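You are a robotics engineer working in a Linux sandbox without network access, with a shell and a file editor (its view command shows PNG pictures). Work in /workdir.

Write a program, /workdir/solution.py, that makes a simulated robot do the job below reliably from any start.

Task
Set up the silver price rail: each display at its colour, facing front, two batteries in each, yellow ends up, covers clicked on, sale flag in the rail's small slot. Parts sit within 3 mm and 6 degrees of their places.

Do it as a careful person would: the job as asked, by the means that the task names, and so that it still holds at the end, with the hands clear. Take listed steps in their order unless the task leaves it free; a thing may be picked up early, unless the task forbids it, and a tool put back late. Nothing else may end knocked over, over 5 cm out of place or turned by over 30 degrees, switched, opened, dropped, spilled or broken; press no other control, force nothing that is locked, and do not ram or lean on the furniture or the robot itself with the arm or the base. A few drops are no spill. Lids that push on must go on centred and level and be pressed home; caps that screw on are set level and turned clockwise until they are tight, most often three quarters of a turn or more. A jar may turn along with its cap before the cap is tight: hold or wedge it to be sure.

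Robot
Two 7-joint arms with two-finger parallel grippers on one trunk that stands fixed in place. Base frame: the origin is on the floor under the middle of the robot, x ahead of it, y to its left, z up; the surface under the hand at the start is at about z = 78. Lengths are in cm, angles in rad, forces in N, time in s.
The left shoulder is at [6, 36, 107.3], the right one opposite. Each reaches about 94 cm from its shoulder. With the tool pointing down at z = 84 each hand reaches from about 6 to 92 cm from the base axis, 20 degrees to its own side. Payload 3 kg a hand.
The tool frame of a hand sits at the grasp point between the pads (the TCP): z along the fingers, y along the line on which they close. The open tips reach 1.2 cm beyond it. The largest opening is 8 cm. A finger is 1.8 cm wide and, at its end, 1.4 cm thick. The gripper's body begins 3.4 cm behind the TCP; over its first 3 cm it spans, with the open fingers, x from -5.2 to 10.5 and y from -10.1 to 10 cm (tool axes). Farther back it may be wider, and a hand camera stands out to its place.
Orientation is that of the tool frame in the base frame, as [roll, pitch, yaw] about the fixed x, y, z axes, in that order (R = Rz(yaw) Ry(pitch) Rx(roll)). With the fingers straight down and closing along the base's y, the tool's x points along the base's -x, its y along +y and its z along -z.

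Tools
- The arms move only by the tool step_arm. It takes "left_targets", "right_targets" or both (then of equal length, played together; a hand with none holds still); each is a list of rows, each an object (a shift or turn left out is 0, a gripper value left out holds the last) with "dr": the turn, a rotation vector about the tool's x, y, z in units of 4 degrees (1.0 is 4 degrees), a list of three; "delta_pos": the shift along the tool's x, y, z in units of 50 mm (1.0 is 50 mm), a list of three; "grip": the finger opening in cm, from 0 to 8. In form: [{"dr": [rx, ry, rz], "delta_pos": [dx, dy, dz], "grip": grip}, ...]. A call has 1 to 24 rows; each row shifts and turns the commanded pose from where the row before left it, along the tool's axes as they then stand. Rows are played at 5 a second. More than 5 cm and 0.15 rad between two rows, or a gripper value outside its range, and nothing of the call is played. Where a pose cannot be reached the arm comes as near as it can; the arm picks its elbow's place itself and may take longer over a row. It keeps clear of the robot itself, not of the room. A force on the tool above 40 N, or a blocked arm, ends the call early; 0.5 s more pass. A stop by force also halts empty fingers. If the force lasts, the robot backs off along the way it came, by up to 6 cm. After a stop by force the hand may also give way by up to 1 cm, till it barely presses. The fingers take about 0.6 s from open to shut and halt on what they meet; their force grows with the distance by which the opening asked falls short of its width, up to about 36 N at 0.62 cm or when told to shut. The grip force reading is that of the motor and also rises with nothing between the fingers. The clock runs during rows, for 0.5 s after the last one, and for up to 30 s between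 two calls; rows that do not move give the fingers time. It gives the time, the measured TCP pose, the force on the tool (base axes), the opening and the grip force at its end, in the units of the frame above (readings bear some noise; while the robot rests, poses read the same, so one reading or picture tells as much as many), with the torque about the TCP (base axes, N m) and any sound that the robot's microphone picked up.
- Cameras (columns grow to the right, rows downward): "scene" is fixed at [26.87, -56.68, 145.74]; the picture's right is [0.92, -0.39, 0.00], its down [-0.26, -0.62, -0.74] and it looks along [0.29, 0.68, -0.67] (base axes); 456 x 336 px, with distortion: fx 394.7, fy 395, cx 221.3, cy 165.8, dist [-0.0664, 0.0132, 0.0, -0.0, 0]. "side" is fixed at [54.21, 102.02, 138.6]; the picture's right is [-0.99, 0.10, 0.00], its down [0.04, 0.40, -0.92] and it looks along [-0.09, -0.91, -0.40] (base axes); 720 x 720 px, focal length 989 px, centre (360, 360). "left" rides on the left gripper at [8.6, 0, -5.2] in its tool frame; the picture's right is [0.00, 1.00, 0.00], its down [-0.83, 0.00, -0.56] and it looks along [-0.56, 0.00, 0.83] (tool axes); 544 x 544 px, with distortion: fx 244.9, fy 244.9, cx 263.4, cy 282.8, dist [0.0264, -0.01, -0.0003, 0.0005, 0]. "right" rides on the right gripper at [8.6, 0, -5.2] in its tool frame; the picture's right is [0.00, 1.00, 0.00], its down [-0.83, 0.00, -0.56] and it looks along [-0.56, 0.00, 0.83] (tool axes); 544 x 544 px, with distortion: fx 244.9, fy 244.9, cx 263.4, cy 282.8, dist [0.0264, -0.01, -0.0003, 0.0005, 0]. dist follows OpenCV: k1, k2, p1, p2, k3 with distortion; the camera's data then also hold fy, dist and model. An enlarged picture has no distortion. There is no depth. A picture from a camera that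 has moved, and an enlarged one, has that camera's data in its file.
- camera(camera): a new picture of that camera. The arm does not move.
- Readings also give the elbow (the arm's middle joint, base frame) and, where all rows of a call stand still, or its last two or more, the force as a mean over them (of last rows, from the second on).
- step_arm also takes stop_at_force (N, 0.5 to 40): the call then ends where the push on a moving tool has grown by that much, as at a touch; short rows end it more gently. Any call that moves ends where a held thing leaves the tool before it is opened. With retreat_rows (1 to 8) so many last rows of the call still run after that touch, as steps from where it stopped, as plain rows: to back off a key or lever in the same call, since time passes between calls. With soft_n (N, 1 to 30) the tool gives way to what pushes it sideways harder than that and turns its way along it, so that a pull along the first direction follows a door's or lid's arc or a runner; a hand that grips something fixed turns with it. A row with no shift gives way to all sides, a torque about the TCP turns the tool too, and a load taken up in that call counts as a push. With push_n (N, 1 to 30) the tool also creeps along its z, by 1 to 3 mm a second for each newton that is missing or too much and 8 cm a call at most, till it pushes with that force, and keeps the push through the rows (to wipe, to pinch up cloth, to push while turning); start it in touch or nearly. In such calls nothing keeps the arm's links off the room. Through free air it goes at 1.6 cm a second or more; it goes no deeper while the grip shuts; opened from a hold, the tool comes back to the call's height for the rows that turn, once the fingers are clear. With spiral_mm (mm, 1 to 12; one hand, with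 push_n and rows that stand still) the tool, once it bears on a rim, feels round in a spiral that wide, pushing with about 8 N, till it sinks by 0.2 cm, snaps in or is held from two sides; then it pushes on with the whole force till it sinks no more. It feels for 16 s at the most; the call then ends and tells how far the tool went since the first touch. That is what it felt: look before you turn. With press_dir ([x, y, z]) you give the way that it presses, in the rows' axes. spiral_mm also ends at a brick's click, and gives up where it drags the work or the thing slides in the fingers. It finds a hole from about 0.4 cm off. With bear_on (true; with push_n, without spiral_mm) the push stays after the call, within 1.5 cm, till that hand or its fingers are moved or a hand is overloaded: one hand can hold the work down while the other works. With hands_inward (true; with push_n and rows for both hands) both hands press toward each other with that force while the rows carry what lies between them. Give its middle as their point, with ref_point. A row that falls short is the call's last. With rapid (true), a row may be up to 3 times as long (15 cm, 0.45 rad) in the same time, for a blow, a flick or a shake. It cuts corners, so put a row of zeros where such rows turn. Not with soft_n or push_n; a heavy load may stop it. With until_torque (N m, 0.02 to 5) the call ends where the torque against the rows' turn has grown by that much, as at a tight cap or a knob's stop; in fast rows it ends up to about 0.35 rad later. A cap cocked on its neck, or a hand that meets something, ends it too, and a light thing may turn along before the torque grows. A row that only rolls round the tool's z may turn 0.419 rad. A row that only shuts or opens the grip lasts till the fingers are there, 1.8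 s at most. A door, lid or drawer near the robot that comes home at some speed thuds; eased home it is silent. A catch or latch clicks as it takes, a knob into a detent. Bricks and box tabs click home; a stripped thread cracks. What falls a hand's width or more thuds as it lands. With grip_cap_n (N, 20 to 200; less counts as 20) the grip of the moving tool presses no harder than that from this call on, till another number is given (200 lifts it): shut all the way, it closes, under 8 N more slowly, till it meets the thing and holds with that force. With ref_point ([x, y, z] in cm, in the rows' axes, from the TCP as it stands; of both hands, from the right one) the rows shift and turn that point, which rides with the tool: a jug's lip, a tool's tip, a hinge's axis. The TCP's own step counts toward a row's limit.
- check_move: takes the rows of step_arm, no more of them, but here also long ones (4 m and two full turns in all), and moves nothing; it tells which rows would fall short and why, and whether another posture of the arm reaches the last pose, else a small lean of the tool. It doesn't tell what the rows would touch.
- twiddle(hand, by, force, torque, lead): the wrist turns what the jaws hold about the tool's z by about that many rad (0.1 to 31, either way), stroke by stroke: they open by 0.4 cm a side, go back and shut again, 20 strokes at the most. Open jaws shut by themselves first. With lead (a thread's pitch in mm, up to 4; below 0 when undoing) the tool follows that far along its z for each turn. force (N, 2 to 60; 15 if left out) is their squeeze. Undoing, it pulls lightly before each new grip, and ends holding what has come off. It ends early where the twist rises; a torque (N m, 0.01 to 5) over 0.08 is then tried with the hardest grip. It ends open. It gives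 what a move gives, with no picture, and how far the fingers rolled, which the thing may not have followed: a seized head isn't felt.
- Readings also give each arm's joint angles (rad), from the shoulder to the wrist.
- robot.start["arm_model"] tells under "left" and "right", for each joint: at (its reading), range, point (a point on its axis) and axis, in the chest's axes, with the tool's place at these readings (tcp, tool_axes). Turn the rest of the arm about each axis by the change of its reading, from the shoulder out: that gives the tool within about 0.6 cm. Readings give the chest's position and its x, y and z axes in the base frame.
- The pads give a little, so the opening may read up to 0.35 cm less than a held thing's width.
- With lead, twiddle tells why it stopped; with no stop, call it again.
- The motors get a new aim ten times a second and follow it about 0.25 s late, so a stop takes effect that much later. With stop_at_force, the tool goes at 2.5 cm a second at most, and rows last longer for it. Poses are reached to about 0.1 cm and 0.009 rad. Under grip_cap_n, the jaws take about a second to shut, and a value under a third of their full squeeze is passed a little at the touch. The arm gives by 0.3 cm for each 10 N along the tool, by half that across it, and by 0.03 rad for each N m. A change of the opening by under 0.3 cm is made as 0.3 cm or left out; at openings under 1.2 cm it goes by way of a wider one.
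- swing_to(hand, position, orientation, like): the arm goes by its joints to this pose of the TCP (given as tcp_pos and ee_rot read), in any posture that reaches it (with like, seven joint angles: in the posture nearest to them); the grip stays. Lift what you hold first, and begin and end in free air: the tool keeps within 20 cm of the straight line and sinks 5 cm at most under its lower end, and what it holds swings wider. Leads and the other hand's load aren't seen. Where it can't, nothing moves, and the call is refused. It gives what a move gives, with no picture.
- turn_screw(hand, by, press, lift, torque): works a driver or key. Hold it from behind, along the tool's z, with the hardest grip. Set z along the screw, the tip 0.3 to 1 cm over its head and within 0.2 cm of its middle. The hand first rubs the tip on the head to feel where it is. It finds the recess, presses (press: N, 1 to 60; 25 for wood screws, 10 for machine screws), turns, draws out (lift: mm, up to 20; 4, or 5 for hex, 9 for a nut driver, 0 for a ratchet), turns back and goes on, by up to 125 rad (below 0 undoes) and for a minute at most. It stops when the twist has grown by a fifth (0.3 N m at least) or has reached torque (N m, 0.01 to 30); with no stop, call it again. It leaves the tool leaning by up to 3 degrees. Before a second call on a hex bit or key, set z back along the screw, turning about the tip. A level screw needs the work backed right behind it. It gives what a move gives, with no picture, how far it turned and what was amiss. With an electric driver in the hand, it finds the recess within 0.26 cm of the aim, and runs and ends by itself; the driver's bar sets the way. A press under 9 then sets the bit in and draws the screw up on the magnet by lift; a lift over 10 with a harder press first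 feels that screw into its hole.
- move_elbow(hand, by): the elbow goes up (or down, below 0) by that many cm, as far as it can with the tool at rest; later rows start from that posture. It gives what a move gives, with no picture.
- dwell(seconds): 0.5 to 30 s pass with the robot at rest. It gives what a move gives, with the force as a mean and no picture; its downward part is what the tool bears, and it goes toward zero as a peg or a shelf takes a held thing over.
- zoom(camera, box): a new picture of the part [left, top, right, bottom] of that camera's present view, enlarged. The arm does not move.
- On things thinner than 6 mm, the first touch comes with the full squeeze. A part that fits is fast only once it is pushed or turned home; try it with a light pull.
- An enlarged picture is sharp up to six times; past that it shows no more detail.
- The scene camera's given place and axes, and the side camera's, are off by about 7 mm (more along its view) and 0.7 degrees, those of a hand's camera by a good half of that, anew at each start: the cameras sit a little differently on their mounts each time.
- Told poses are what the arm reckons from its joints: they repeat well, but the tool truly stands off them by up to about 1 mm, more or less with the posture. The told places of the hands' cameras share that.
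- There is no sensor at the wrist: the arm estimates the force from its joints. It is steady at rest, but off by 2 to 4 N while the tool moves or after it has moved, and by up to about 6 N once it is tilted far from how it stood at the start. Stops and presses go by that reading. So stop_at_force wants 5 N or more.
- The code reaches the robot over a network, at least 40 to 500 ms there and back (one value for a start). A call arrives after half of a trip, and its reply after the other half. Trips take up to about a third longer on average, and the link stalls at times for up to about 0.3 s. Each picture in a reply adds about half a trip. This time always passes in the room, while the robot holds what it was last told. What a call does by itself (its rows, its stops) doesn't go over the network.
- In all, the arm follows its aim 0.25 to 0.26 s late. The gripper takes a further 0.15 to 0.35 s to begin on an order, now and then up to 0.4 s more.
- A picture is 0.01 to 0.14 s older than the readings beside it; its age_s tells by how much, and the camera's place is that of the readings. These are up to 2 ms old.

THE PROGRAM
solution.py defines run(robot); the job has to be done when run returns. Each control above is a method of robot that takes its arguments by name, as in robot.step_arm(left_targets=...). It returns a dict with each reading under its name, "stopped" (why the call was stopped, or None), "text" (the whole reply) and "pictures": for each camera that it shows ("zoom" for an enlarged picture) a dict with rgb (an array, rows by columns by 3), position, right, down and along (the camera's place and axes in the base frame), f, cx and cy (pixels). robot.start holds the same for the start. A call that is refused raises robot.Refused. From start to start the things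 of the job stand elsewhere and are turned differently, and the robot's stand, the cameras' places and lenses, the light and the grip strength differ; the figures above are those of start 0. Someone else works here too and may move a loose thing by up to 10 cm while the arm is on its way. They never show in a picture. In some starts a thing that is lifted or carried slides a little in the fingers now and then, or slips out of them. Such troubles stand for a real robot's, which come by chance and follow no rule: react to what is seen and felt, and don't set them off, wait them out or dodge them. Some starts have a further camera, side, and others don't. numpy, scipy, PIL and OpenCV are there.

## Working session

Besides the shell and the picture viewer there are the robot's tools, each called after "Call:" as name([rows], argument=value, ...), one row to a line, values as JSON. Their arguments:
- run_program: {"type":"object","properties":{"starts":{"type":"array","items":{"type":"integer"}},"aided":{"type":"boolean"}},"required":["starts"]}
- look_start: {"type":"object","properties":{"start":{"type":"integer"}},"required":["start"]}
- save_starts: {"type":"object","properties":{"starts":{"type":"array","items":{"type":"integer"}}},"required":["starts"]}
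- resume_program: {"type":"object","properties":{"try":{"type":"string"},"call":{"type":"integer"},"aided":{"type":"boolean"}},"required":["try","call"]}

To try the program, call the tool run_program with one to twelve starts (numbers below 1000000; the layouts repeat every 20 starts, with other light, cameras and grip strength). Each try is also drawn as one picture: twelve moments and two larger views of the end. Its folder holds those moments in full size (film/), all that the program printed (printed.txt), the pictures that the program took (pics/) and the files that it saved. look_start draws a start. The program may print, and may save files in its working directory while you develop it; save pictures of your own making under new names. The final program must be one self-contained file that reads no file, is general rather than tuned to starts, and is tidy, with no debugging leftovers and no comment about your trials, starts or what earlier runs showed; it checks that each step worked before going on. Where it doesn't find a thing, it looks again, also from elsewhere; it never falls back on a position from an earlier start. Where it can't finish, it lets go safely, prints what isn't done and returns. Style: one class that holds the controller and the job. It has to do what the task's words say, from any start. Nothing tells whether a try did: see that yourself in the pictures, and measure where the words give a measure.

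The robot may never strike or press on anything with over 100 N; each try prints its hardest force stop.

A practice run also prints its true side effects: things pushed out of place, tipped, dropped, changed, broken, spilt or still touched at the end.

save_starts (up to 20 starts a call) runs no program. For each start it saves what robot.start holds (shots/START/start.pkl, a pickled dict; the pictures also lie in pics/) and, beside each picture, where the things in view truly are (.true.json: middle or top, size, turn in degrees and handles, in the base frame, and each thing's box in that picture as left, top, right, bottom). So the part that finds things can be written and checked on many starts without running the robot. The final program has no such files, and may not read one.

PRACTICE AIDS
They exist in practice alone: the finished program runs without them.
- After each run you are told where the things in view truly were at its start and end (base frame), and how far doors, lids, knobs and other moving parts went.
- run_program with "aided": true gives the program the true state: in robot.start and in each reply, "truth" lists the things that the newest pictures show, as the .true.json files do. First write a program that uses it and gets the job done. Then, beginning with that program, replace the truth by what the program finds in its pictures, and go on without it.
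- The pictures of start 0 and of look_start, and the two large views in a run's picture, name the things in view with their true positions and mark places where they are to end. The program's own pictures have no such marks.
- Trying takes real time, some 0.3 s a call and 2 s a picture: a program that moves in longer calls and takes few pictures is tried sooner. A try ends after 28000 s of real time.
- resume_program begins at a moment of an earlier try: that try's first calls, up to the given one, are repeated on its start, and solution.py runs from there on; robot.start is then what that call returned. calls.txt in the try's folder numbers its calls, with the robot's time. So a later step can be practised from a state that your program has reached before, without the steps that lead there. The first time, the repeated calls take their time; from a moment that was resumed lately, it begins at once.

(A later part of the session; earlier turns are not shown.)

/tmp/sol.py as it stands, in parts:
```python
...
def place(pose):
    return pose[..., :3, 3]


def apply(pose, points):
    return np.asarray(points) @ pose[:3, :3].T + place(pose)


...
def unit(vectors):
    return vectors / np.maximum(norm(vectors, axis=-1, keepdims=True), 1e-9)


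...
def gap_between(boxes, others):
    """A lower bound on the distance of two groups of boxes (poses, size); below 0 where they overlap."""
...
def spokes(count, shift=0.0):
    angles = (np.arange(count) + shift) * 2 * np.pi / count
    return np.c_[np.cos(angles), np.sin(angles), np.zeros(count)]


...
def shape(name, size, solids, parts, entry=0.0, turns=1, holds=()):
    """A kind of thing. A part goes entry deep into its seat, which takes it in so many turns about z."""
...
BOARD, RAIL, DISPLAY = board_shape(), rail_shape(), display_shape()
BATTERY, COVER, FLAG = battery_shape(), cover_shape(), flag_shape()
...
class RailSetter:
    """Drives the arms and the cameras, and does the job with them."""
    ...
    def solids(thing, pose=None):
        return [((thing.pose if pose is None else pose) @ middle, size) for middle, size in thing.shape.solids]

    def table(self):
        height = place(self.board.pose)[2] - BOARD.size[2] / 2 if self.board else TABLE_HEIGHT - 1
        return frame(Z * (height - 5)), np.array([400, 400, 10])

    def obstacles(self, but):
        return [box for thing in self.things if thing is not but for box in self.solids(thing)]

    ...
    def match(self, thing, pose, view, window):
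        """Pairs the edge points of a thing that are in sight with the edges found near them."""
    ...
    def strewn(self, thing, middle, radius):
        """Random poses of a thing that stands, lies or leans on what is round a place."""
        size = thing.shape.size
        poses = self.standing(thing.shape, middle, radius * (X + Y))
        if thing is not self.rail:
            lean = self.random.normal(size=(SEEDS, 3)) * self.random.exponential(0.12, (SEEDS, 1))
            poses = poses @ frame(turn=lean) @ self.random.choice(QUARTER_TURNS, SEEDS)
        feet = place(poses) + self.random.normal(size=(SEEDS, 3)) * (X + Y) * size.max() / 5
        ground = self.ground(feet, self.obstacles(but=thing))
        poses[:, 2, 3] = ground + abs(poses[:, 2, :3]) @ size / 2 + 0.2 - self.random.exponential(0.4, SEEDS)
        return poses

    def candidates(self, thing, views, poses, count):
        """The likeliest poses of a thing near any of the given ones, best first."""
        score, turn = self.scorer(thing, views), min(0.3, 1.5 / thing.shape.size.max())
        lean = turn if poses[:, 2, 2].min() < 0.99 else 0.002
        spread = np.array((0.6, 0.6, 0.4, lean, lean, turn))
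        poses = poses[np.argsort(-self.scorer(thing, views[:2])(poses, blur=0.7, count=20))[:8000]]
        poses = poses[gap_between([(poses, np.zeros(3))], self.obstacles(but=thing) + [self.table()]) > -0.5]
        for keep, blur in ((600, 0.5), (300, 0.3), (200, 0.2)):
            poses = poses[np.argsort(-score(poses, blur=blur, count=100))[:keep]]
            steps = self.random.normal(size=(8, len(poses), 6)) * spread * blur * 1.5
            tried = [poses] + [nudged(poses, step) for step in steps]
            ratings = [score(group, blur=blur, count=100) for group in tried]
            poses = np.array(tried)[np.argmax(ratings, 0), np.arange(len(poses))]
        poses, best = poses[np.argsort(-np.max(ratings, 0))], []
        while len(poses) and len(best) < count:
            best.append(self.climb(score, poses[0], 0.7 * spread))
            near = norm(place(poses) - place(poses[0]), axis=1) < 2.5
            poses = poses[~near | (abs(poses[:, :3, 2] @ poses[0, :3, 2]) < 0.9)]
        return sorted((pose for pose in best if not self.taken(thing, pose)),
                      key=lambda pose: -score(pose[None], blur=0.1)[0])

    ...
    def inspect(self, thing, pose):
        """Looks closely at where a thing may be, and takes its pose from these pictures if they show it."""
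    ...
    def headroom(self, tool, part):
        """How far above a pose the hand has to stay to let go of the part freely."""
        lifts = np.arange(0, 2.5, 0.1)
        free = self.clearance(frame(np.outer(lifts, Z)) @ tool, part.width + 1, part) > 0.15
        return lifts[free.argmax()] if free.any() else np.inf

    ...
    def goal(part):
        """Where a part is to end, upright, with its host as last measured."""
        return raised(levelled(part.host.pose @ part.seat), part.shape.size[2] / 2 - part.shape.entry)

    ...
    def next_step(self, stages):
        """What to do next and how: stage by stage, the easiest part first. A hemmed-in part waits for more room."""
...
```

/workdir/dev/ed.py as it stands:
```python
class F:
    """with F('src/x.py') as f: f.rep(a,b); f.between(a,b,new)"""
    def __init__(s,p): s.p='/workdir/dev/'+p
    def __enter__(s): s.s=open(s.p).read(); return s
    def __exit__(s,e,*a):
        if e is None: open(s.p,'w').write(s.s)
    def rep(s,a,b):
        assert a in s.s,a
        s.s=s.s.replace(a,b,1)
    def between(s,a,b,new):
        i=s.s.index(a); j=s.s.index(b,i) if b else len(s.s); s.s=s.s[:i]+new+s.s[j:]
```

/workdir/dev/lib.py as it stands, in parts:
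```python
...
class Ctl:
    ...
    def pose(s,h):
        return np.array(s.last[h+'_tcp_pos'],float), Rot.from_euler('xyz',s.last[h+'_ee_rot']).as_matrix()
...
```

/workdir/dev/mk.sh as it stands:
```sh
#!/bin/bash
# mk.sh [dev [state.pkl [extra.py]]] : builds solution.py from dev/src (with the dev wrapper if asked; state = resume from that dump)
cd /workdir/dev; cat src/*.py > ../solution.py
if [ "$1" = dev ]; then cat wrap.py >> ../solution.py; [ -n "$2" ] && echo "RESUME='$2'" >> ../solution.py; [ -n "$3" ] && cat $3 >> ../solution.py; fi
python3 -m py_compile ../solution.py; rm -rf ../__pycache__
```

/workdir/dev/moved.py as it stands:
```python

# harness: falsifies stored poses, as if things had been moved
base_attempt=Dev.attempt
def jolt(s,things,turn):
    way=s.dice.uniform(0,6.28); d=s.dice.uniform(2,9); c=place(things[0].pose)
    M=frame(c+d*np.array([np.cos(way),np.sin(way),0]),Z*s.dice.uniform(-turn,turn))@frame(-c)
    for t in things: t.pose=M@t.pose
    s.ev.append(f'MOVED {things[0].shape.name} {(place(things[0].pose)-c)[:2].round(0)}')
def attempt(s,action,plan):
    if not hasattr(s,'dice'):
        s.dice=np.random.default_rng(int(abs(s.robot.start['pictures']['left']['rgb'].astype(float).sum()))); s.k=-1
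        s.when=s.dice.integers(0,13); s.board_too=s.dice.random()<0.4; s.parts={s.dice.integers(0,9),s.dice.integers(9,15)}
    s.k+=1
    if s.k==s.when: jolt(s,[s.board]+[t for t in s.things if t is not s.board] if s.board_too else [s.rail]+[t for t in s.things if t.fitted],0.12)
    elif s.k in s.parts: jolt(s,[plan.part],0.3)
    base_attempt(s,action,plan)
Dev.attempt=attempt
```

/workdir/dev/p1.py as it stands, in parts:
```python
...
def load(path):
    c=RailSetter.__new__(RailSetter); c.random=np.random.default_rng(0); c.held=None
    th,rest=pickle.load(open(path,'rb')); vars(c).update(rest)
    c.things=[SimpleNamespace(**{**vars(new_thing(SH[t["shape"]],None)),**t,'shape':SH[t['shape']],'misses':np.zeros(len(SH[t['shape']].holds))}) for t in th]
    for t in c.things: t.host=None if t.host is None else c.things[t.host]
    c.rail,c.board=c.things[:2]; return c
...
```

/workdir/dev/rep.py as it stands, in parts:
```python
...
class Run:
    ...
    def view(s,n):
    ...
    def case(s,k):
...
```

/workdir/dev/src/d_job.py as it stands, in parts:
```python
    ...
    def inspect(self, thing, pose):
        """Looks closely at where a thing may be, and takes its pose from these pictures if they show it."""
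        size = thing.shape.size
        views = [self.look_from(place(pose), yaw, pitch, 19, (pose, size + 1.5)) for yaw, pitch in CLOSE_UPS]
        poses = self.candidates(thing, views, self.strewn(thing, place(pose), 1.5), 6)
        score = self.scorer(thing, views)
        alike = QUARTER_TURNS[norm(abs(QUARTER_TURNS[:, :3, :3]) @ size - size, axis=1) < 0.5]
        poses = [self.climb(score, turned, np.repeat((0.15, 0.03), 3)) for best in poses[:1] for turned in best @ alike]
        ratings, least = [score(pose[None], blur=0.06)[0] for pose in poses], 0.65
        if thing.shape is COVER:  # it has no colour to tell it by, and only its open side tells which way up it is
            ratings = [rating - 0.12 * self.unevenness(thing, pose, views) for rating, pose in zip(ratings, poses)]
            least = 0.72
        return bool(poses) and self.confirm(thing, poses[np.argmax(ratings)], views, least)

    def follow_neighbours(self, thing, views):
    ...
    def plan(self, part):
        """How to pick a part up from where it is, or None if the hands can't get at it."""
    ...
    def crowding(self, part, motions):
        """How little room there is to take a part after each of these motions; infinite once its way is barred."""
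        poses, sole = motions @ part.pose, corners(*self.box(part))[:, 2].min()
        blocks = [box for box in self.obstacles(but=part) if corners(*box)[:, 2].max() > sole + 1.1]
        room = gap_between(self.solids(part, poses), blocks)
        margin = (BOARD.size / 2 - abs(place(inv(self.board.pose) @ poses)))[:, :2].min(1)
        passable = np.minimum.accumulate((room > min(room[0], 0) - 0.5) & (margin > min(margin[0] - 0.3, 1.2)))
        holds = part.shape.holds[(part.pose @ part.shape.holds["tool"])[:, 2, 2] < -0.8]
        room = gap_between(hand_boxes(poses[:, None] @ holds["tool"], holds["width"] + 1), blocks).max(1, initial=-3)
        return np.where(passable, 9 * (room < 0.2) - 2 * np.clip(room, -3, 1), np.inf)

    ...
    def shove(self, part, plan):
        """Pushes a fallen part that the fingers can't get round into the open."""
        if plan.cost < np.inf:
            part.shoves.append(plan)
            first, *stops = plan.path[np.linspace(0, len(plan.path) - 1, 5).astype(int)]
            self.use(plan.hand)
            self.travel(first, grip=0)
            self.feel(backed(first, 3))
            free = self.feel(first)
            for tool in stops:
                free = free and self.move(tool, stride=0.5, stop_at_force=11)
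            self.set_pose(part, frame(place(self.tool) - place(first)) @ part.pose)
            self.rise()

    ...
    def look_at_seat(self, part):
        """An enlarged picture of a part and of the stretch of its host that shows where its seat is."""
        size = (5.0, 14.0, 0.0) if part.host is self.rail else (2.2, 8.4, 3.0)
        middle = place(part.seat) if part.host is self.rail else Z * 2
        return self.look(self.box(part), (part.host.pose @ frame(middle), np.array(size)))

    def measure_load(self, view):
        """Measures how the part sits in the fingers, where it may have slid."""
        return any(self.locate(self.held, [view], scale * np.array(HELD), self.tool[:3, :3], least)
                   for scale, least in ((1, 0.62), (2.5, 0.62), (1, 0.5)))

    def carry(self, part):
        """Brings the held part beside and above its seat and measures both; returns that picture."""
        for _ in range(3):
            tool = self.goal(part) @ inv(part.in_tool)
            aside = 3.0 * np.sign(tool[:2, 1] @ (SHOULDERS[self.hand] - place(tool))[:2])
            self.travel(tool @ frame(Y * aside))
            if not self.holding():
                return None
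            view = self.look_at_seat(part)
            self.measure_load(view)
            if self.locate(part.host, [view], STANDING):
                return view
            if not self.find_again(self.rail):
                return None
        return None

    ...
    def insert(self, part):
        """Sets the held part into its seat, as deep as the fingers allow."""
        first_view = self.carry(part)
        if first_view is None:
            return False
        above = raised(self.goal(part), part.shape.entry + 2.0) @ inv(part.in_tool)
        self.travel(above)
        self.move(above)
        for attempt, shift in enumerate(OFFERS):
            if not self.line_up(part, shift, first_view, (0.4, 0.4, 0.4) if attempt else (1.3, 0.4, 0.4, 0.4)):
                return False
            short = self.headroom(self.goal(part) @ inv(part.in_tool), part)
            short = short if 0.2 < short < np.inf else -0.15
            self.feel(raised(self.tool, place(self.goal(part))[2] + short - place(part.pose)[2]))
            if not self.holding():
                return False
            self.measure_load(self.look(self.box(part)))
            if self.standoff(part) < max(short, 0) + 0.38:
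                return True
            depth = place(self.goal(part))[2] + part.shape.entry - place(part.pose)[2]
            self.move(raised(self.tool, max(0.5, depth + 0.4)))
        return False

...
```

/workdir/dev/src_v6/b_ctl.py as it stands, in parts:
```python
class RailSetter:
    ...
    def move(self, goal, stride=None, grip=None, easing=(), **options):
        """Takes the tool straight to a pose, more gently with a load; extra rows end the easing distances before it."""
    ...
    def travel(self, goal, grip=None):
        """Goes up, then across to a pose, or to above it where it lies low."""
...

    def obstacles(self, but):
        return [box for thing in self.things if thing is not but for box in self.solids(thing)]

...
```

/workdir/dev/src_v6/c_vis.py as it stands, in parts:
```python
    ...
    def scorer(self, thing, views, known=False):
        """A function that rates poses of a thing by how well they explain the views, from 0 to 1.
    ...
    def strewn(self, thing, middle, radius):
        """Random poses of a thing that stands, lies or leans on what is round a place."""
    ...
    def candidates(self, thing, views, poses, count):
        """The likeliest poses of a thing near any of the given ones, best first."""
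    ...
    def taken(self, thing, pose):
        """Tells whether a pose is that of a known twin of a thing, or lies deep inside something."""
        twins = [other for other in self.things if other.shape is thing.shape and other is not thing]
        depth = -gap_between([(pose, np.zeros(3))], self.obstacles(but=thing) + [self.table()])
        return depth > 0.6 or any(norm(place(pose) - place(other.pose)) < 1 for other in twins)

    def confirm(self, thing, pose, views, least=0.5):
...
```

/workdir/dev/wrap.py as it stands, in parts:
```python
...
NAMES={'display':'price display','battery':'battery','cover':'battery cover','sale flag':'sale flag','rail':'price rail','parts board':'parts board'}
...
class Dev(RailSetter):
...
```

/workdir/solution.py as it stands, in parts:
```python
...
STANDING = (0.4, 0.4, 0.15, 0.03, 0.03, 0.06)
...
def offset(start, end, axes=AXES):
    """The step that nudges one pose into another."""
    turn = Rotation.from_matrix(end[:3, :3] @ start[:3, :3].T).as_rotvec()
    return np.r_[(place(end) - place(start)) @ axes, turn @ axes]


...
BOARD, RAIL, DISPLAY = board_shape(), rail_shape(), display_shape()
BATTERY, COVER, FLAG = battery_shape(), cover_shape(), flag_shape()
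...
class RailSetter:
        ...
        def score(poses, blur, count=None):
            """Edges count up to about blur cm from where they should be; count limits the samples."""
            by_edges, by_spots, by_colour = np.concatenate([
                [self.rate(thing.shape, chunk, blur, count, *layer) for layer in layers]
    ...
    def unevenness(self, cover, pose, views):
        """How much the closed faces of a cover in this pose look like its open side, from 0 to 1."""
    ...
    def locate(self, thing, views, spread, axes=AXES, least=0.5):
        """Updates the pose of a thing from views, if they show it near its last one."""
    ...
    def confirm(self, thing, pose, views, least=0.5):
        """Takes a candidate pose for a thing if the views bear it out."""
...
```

```bash
cd /workdir/dev; python3 - <<'E'
import glob,re,os,collections,numpy as np
R=collections.defaultdict(list)
for f in sorted(glob.glob('../runs/05[068]*/log.txt')):
    for l in open(f):
        if l.startswith('FIT'): break
        m=re.match(r'\s+M(\d+) (battery|display|sale flag|cover|rail) +\[(\d+), (\d+), (\d+), (\d+)\] r ([\d.]+) moved .* err \[(.*)\]',l)
        if not m: continue
        e=np.array(m[8].split(),float); good=bool(np.linalg.norm(e[:3])<0.7)
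        R[m[2],good].append((float(m[7]),os.path.basename(os.path.dirname(f))[2:]+':'+m[1]))
for k in sorted(R):
    v=sorted(R[k]); print(k,len(v),[x for x in (v[:5] if k[1] else v[-5:])], 'median',v[len(v)//2][0])
E
grep -n "rail" ../runs/058_start63/log.txt | sed -n 13,24p | cut -c1-170; grep -n "STOP\|stop)" ../runs/058_start63/log.txt | cut -c1-170 | head -3; grep -n -B8 "step 132 " ../runs/058_start63/log.txt | cut -c1-190
```

```text
('battery', True) 192 [(0.59, '0_start1:32'), (0.6, '0_start4:31'), (0.6, '6_start43:32'), (0.61, '0_start11:32'), (0.61, '0_start1:30')] median 0.64
('cover', False) 1 [(0.7, '8_start61:35')] median 0.7
('cover', True) 95 [(0.71, '6_start41:35'), (0.73, '0_start9:35'), (0.74, '0_start1:35'), (0.74, '0_start8:35'), (0.75, '8_start62:35')] median 0.82
('display', True) 96 [(0.6, '8_start66:23'), (0.6, '8_start67:23'), (0.61, '0_start1:23'), (0.61, '0_start9:23'), (0.61, '6_start40:23')] median 0.67
('sale flag', True) 32 [(0.54, '0_start1:26'), (0.54, '0_start4:26'), (0.55, '6_start43:26'), (0.57, '0_start11:26'), (0.57, '0_start7:26')] median 0.59
62:   M39 rail  [33] r 0.70 moved [-0.    0.03 -0.01  0.02 -0.02  0.05] err [ 0.    0.04 -0.14 -0.03  0.02  0.  ] 
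67:   M41 rail  [33, 37] r 0.67 moved [ 0.01  0.03 -0.03  0.03 -0.02  0.01] err [ 0.01  0.07 -0.17 -0.02  0.04  0.  ] 
70:   M43 rail  [33, 39] r 0.67 moved [-0.    0.01 -0.   -0.   -0.02 -0.01] err [ 0.01  0.08 -0.17 -0.03  0.02  0.  ] 
87:   M49 rail  [53] r 0.70 moved [-0.04 -0.01 -0.02 -0.05 -0.01  0.09] err [-0.03  0.06 -0.2   0.06  0.05  0.  ] 
92:   M51 rail  [53, 57] r 0.68 moved [ 0.01  0.02 -0.03 -0.07  0.   -0.04] err [-0.03  0.09 -0.23  0.01  0.07  0.  ] 
95:   M53 rail  [53, 59] r 0.67 moved [-0.    0.02 -0.03 -0.07 -0.   -0.04] err [-0.03  0.1  -0.25 -0.03  0.07  0.  ] 
140:FIT END False 0 ['MOVED rail [1. 9.]', 'SLIP@72 z96.3', 'heard thud@72', 'refind@73 [-7.6 -9.8  2.1] up1.0']
151:   M65 rail  [130] r 0.61 moved [-0.76  0.85  0.   -0.01 -0.   -0.72] err [-0.03  9.81 -0.25  0.82  0.01  0.  ] 
156:   M67 rail  [130, 134] r 0.61 moved [ 0.01  0.02 -0.   -0.03  0.   -0.18] err [-0.02  9.84 -0.25  0.65  0.03  0.  ] 
159:   M69 rail  [130, 136] r 0.61 moved [ 0.01 -0.01  0.   -0.02  0.   -0.15] err [-0.01  9.83 -0.25  0.5   0.02  0.  ] 
162:   M71 rail  [130, 138] r 0.61 moved [ 0.   -0.01  0.02 -0.01  0.   -0.11] err [-0.    9.82 -0.23  0.39  0.01  0.  ] 
165:   M73 rail  [130, 140] r 0.66 moved [ 0.02  0.27  0.06 -0.01  0.   -0.47] err [ 0.02 10.09 -0.18 -0.08  0.01  0.  ] 
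332:FIT END False 14 ['STOP@132  stop); the commanded pose is now the measured one', 'refind@262 [ -6.5 -11.    1.8] up1.0']
530:FIT END False 14 ['STOP@285  stop); the commanded pose is now the measured one', 'refind@419 [ -6.3 -11.    1.8] up1.0']
723:FIT END False 14 ['slid 0.9', 'STOP@443  stop); the commanded pose is now the measured one', 'refind@573 [ -6.2 -11.1   1.9] up1.0']
145-   M63 display  [125] r 0.73 moved [ 0.06  0.01  0.04  0.17 -0.03 -0.33] err [ 0.03  0.15 -0.17  0.1   0.04  0.  ] 
146-  step 126 r 10 [51.06, -0.02, 84.57] F [0.0, -0.5, -0.2] w 4.18 q [-0.1  0.6  0.8  2.1 -0.7  0.7 -0.5]  
147-  step 127 r 1 [51.07, -0.03, 84.57] F [0.0, -0.7, -0.3] w 2.2 q [-0.1  0.6  0.8  2.1 -0.7  0.7 -0.5]  
148-  step 128 r 8 [51.09, -0.0, 95.42] F [-0.2, -0.5, -2.8] w 2.2 q [-0.3  0.4  1.   2.1 -0.4  0.9 -0.6]  
149-  step 129 r 9 [55.17, 12.26, 95.39] F [1.0, -0.5, -2.8] w 2.2 q [ 0.1  0.7  0.8  1.6 -0.6  1.1 -0.5]  
150-   M64 display HELD [130] r 0.70 moved [ 0.05 -0.05 -0.01 -0.53 -0.02 -0.24] err [ 0.01  0.17 -0.14 -0.23  0.44  0.  ] [-0.03 -0.01  1.93]
151-   M65 rail  [130] r 0.61 moved [-0.76  0.85  0.   -0.01 -0.   -0.72] err [-0.03  9.81 -0.25  0.82  0.01  0.  ] 
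152-  step 131 r 2 [57.4, 13.2, 95.38] F [0.2, -0.7, -2.1] w 2.2 q [ 0.2  0.8  0.8  1.5 -0.6  1.1 -0.5]  
153:  step 132 r 4 [57.65, 13.38, 92.62] F [1.7, -1.3, -1.7] w 2.2 q [ 0.2  0.8  0.8  1.5 -0.6  1.1 -0.5] ght hand): the force on the tool passed its limit  
```

```bash
cd /workdir/dev; python3 - <<'E'
from ed import F
with F('src/c_vis.py') as f:
    f.rep('''        twins = [other for other in self.things if other.shape is thing.shape and other is not thing]
        depth = -gap_between([(pose, np.zeros(3))], self.obstacles(but=thing) + [self.table()])
        return depth > 0.6 or any(norm(place(pose) - place(other.pose)) < 1 for other in twins)
''','''        twins = [other for other in self.things if other.shape is thing.shape and other is not thing]
        depth = -gap_between([(pose, np.zeros(3))], self.obstacles(but=thing) + [self.table()])
        return depth > 0.6 or any(norm(place(pose) - place(other.pose)) < 1 for other in twins)
''')
E
cat > b1.py <<'E'
# benchmark of the wide search: old (one region) against tiles
from rep import *
import glob
def cases(name):
    R=Run(name)
    for k,m in enumerate(R.M):
        v=m['views']
        if len(v)!=4 or v[3]-v[0]!=3 or v[0]<12 or m['thing'][1] not in ('battery','cover','sale flag','display') or m['pose'] is None: continue
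        if not all(R.V[n]['pic']['f']<260 for n in (v[0]-2,v[0]-1)): continue
        c,th,_,r=R.case(k); vs=[R.view(n) for n in (v[0]-2,v[0]-1)]
        for w in vs: w.load=None; w.load_boxes=[]
        mid=apply(vs[0].told,unit(np.array([0,-0.2,1]))*30)
        T=[np.array(t['centre']) for t in m['truth'] if t['name']==NAMES[th.shape.name]]
        T=[t for t in T if abs(t-mid)[:2].max()<14 and not any(norm(t-place(o.pose))<1.5 for o in c.things if o is not th)]
        if T: yield k,c,th,vs,mid,T
def old(c,th,vs,mid): return c.candidates(th,vs,c.strewn(th,mid,14),8)
def tiles(c,th,vs,mid):
    P=[p for t in spokes(4,0.5)*10 for p in c.candidates(th,vs,c.strewn(th,mid+t,7.5),3)]
    sc=c.scorer(th,vs); return sorted(P,key=lambda p:-sc(p[None],blur=0.1)[0])
for name in sys.argv[1:]:
    for k,c,th,vs,mid,T in cases(name):
        o=[]
        for fn in (old,tiles):
            t0=time.time(); P=fn(c,th,vs,mid); sc=c.scorer(th,vs)
            ok=[min(norm(place(p)-t) for t in T)<1.6 for p in P]
            o.append('%s %s %.2f %.0fs'%(fn.__name__,'OK' if ok and ok[0] else 'rank%d'%ok.index(True) if any(ok) else 'MISS',sc(P[0][None],blur=0.1)[0] if P else 0,time.time()-t0))
        print(name,k,th.shape.name,*o,sep=' | ',flush=True)
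E
export OMP_NUM_THREADS=1 OPENBLAS_NUM_THREADS=1
(python3 b1.py 058_start6{0,1,2,4,5,6,7} 056_start3{2,6} > /tmp/b1a.txt 2>&1 &) ; sleep 5; timeout 560 python3 b1.py 056_start{37,38,39,40,41,42,54} > /tmp/b1b.txt 2>&1; cat /tmp/b1?.txt | grep -v "old OK.*tiles OK"; cat /tmp/b1?.txt | wc -l; tail -2 /tmp/b1a.txt
```

```text
058_start62 | 99 | battery | old OK 0.75 2s | tiles MISS 0.62 8s
058_start64 | 121 | battery | old MISS 0.67 3s | tiles rank3 0.67 8s
058_start66 | 140 | cover | old rank1 0.86 2s | tiles OK 0.89 8s
056_start38 | 75 | battery | old rank1 0.86 3s | tiles OK 0.88 8s
056_start38 | 159 | battery | old MISS 0.64 3s | tiles OK 0.70 8s
056_start39 | 100 | battery | old OK 0.75 2s | tiles MISS 0.67 8s
101
056_start36 | 181 | cover | old OK 0.88 2s | tiles OK 0.92 7s
056_start36 | 194 | sale flag | old OK 0.80 2s | tiles OK 0.81 7s
```

```bash
cd /workdir/dev; pkill -f b1.py; cat > b2.py <<'E'
from rep import *
exec(open('b1.py').read().split('def old')[0].split('import glob')[1])
import sol,inspect,textwrap
def variant(fn,a,b):
    src=textwrap.dedent(inspect.getsource(fn)); assert a in src; ns={}; exec(src.replace(a,b),vars(sol),ns); return ns[fn.__name__]
st2=variant(RailSetter.strewn,'exponential(0.4,','exponential(0.7,')
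cand2=variant(RailSetter.candidates,'''    for keep, blur in''','''    twins = [box for other in self.things if other.shape is thing.shape and other is not thing for box in self.solids(other)]
    if twins: poses = poses[gap_between(self.solids(thing, poses), twins) > -0.1]
    for keep, blur in''')
V={'old':lambda c,th,vs,mid:c.candidates(th,vs,c.strewn(th,mid,14),8),
   'sink':lambda c,th,vs,mid:c.candidates(th,vs,st2(c,th,mid,14),8),
   'twin':lambda c,th,vs,mid:cand2(c,th,vs,c.strewn(th,mid,14),8),
   'both':lambda c,th,vs,mid:cand2(c,th,vs,st2(c,th,mid,14),8)}
for a in sys.argv[1:]:
    name,K=a.split(':')
    for k,c,th,vs,mid,T in cases(name):
        if k!=int(K): continue
        o=[]
        for n,fn in V.items():
            ok=0
            for i in range(6):
                P=fn(c,th,vs,mid); ok+=bool(P) and min(norm(place(P[0])-t) for t in T)<1.6
            o.append(f'{n} {ok}')
        print(name,k,th.shape.name,[apply(inv(c.rail.pose),t).round(1) for t in T],*o,sep=' | ',flush=True)
E
export OMP_NUM_THREADS=1 OPENBLAS_NUM_THREADS=1
(python3 b2.py 058_start62:99 058_start64:121 058_start67:133 058_start67:134 > /tmp/b1a.txt 2>&1 &) ; sleep 5; timeout 560 python3 b2.py 056_start38:75 056_start38:159 056_start39:100 058_start66:140 > /tmp/b1b.txt 2>&1; sleep 20; cat /tmp/b1?.txt
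```

```text
058_start62 | 99 | battery | [array([ -9.5, -21.6,   1.2])] | old 3 | sink 6 | twin 5 | both 3
058_start64 | 121 | battery | [array([ -9.5, -17. ,   1.1]), array([-14.5, -17. ,   1.1])] | old 0 | sink 0 | twin 0 | both 0
058_start67 | 133 | battery | [array([-14.5, -17. ,   1.1])] | old 5 | sink 5 | twin 3 | both 6
058_start67 | 134 | battery | [array([-14.5, -17. ,   1.1])] | old 6 | sink 6 | twin 6 | both 6
056_start38 | 75 | battery | [array([ -6.7, -20.4,   0.8])] | old 3 | sink 6 | twin 6 | both 4
056_start38 | 159 | battery | [array([ -9.5, -17. ,   1.1])] | old 3 | sink 2 | twin 4 | both 3
056_start39 | 100 | battery | [array([-13.1, -18.3,   0.9])] | old 6 | sink 6 | twin 6 | both 6
058_start66 | 140 | cover | [array([-14.4,  -9.9,  -0.3])] | old 5 | sink 5 | twin 6 | both 6
```

```bash
cd /workdir/dev; python3 - <<'E'
from ed import F
with F('src/b_ctl.py') as f:
    f.rep('''    def obstacles(self, but):''','''    def margin(self, poses):
        """How far inside the rim of the board poses lie."""
        return (BOARD.size / 2 - abs(place(inv(self.board.pose) @ poses)))[..., :2].min(-1)

    def obstacles(self, but):''')
with F('src/d_job.py') as f:
    f.rep('''        ratings, least = [score(pose[None], blur=0.06)[0] for pose in poses], 0.65
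        if thing.shape is COVER:  # it has no colour to tell it by, and only its open side tells which way up it is
            ratings = [rating - 0.12 * self.unevenness(thing, pose, views) for rating, pose in zip(ratings, poses)]
            least = 0.72
        return bool(poses) and self.confirm(thing, poses[np.argmax(ratings)], views, least)
''','''        ratings = [score(pose[None], blur=0.06)[0] for pose in poses]
        if thing.shape is COVER:  # only its open side tells which way up it is
            ratings = [rating - 0.12 * self.unevenness(thing, pose, views) for rating, pose in zip(ratings, poses)]
        doubtful = thing.shape is COVER or self.margin(pose) < 0  # without colour, or among the clutter on the table
        return bool(poses) and self.confirm(thing, poses[np.argmax(ratings)], views, 0.72 if doubtful else 0.65)
''')
    f.rep('''        margin = (BOARD.size / 2 - abs(place(inv(self.board.pose) @ poses)))[:, :2].min(1)
        passable = np.minimum.accumulate((room > min(room[0], 0) - 0.5) & (margin > min(margin[0] - 0.3, 1.2)))
''','''        margin = self.margin(poses)
        passable = np.minimum.accumulate((room > min(room[0], 0) - 0.5) & (margin > np.clip(margin[0] - 0.3, 0, 1.2)))
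''')
    f.rep('''        """Pushes a fallen part that the fingers can't get round into the open."""
        if plan.cost < np.inf:
''','''        """Pushes a fallen part that the fingers can't get round into the open, once it has been seen from close by."""
        if plan.cost < np.inf and part.tries > 1:
''')
    f.rep('''            view = self.look_at_seat(part)
            self.measure_load(view)
            if self.locate(part.host, [view], STANDING):
                return view
''','''            view, last = self.look_at_seat(part), part.host.pose
            self.measure_load(view)
            if self.locate(part.host, [view], STANDING) and norm(offset(last, part.host.pose)[:2]) < 0.6:
                return view
''')
    f.rep('''        self.travel(above)
        self.move(above)
''','''        self.travel(above)
        self.move(above, stop_at_force=15)
''')
E
./mk.sh; awk 'length>120' ../solution.py; python3 - <<'E'
# nominal jumps of the host at the first look over the seat
import glob,re,os,numpy as np
J=[]
for f in sorted(glob.glob('/workdir/runs/0[45][06789]*/log.txt')):
    if '058_' in f: continue
    prev=''
    for l in open(f):
        m=re.match(r'\s+M(\d+) (display|rail) +\[(\d+)\] r ([\d.]+) moved \[(.*?)\]',l)
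        if m and 'HELD' in prev: J.append((float(np.linalg.norm(np.array(m[5].split(),float)[:2]).round(2)),m[2],os.path.basename(os.path.dirname(f))))
        prev=l
J.sort(); print(len(J),J[len(J)//2],J[-12:])
E
```

```text
711 (0.06, 'display', '049_start142') [(0.21, 'rail', '056_start41'), (0.23, 'display', '050_start9'), (0.23, 'display', '056_start39'), (0.25, 'display', '049_start141'), (0.25, 'rail', '056_start35'), (0.28, 'rail', '050_start7'), (0.3, 'display', '050_start9'), (0.31, 'rail', '050_start9'), (0.32, 'display', '050_start9'), (0.33, 'display', '050_start9'), (0.36, 'display', '056_start35'), (0.41, 'display', '056_start35')]
```

```bash
cd /workdir/dev; cat > q10.py <<'E'
from p1 import *
import glob
seen=set()
for d in sorted(glob.glob('../runs/05[068]_*')):
    c=load(sorted(glob.glob(d+'/state_*'),key=lambda f:int(f.split('_')[-1][:-4]))[0]); key=tuple((place(c.rail.pose)[:2]/2.5).round())
    if key in seen: continue
    seen.add(key)
    for t in c.things: t.shoves=[]; t.tries=0
    stages=[[t for t in c.things if t.shape is x] for x in (FLAG,DISPLAY,BATTERY,COVER)]
    o=[]
    while any(map(loose,c.things)):
        a,p=c.next_step(stages); t=p.part
        if a.__name__=='shove': o.append(f'SHOVE {t.shape.name} {p.cost:.1f}'); break
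        y=place(inv(c.rail.pose)@c.goal(t))[1]
        t.width=p.hold['width']; hr=c.headroom(c.goal(t)@p.turn@p.hold['tool'],t)
        o.append(f'{t.shape.name[0]}{p.hand[0].upper()}{y:.0f}'+(f'/p{p.passes}' if p.passes else '')+(f'/c{p.hold["cost"]:.1f}' if p.hold['cost'] else '')+(f'/h{hr:.1f}' if hr else '')); t.pose=c.goal(t); t.fitted=True; c.hand=p.hand
    print(place(c.rail.pose)[:2].round(),*o)
E
python3 q10.py
```

```text
[63.  1.] sR-15 dR3 dR-8/c3.3/h0.1 dR13/c4.2 bR11/h1.3 bL15/h1.3 bL4/h1.3 bL1/h1.3 bR-6/h1.3 bR-9/h1.3 cR-8 cR3 cR13
[63. 16.] sR-15 dL2 dL-8/c2.5 dL12/c4.2 bL10/h1.3 bL14/h1.3 bL0/h1.3 bL-6/h1.3 bL4/h1.3 bL-10/h1.3 cL-8 cL2 cL12
[57. 16.] sR-15 dR2 dL-7/c2.5 dL13/c4.2 bL15/h1.3 bL10/h1.3 bL0/h1.3 bL-9/h1.3 bL5/h1.3 bL-5/h1.3 cL2 cL-7 cL13
[53. 11.] sR-15 dR3 dR-7/c3.3/h0.1 dL13/c4.2 bL11/h1.3 bL15/h1.3 bL0/h1.3 bL-10/h1.3 bL-5/h1.3 bL5/h1.3 cL3 cL-7 cL13
[52.  6.] sR-15 dR2 dR-8/c3.3/h0.1 dR12/c4.2 bR10/h1.3 bR14/h1.3 bR-6/h1.3 bR4/h1.3 bR0/h1.3 bR-10/h1.3 cR2 cR-8 cL12
[58.  1.] sR-15 dR2 dR-8/c3.3/h0.1 dR12/c4.2 bR10/h1.3 bR14/h1.3 bR0/h1.3 bR4/h1.3 bR-10/h1.3 bR-6/h1.3 cR-8 cR2 cR12
[62.  6.] sR-15 dR2 dL-8/c2.5 dL12/c4.2 bL11/h1.3 bL14/h1.3 bL4/h1.3 bL1/h1.3 bL-10/h1.3 bL-6/h1.3 cL2 cL-8 cL12
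[72.  1.] sR-15 dR2 dR-8/c3.3/h0.1 dL12/c4.2 bL10/h1.3 bL14/h1.3 bL5/h1.3 bR-6/h1.3 bR1/h1.3 bR-10/h1.3 cR-8 cR2 cL12
[63. 11.] sR-15 dL3 dL-7/c2.5 dL12/c4.2 bL10/h1.3 bL14/h1.3 bL1/h1.3 bL-5/h1.3 bL-9/h1.3 bL5/h1.3 cL3 cL-7 cL12
[68.  1.] sR-15 dR2 dR-8/c3.3/h0.1 dL12/c4.2 bL10/h1.3 bL14/h1.3 bR0/h1.3 bR-6/h1.3 bR-9/h1.3 bR4/h1.3 cR-8 cR2 cL12
[57.  6.] sR-15 dR2 dR-8/c3.3/h0.1 dR12/c4.2 bR11/h1.3 bL14/h1.3 bL-6/h1.3 bL4/h1.3 bL0/h1.3 bL-10/h1.3 cL2 cL-8 cL12
[68.  6.] sR-15 dL2 dL-7/c2.5 dL12/c4.2 bL10/h1.3 bL14/h1.3 bL1/h1.3 bL4/h1.3 bL-5/h1.3 bR-9/h1.3 cR-7 cL2 cL12
[67. 11.] sR-15 dL2 dL-8/c2.5 dL13/c4.2 bL11/h1.3 bL14/h1.3 bL-6/h1.3 bL4/h1.3 bL0/h1.3 bL-10/h1.3 cL-8 cL2 cL13
[57. 11.] sR-15 dR2 dL-8/c2.5 dL12/c4.2 bL10/h1.3 bL14/h1.3 bL-6/h1.3 bL0/h1.3 bL4/h1.3 bL-10/h1.3 cL2 cL-8 cL12
[72.  6.] sR-15 dL2 dL-8/c2.5 dL12/c4.2 bL10/h1.3 bL14/h1.3 bR-6/h1.3 bR0/h1.3 bL4/h1.3 bR-10/h1.3 cL2 cL-8 cL12
```

```bash
cd /workdir/dev; cp -r src src_v7; sed -i "s/^CHANCE=.*/CHANCE={'display':0.45,'battery':0.35,'cover':0.45,'sale flag':0.5}/" stress.py; cat stress.py > sx.py; cat >> sx.py <<'E'
def next_step(s,stages):
    first=int(s.robot.start['pictures']['right']['rgb'].astype(int).sum())%3==0
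    return RailSetter.next_step(s,stages[-1:]+stages[:-1] if first else stages)
Dev.next_step=next_step
E
./mk.sh dev "" sx.py
```

```text
(no output)
```

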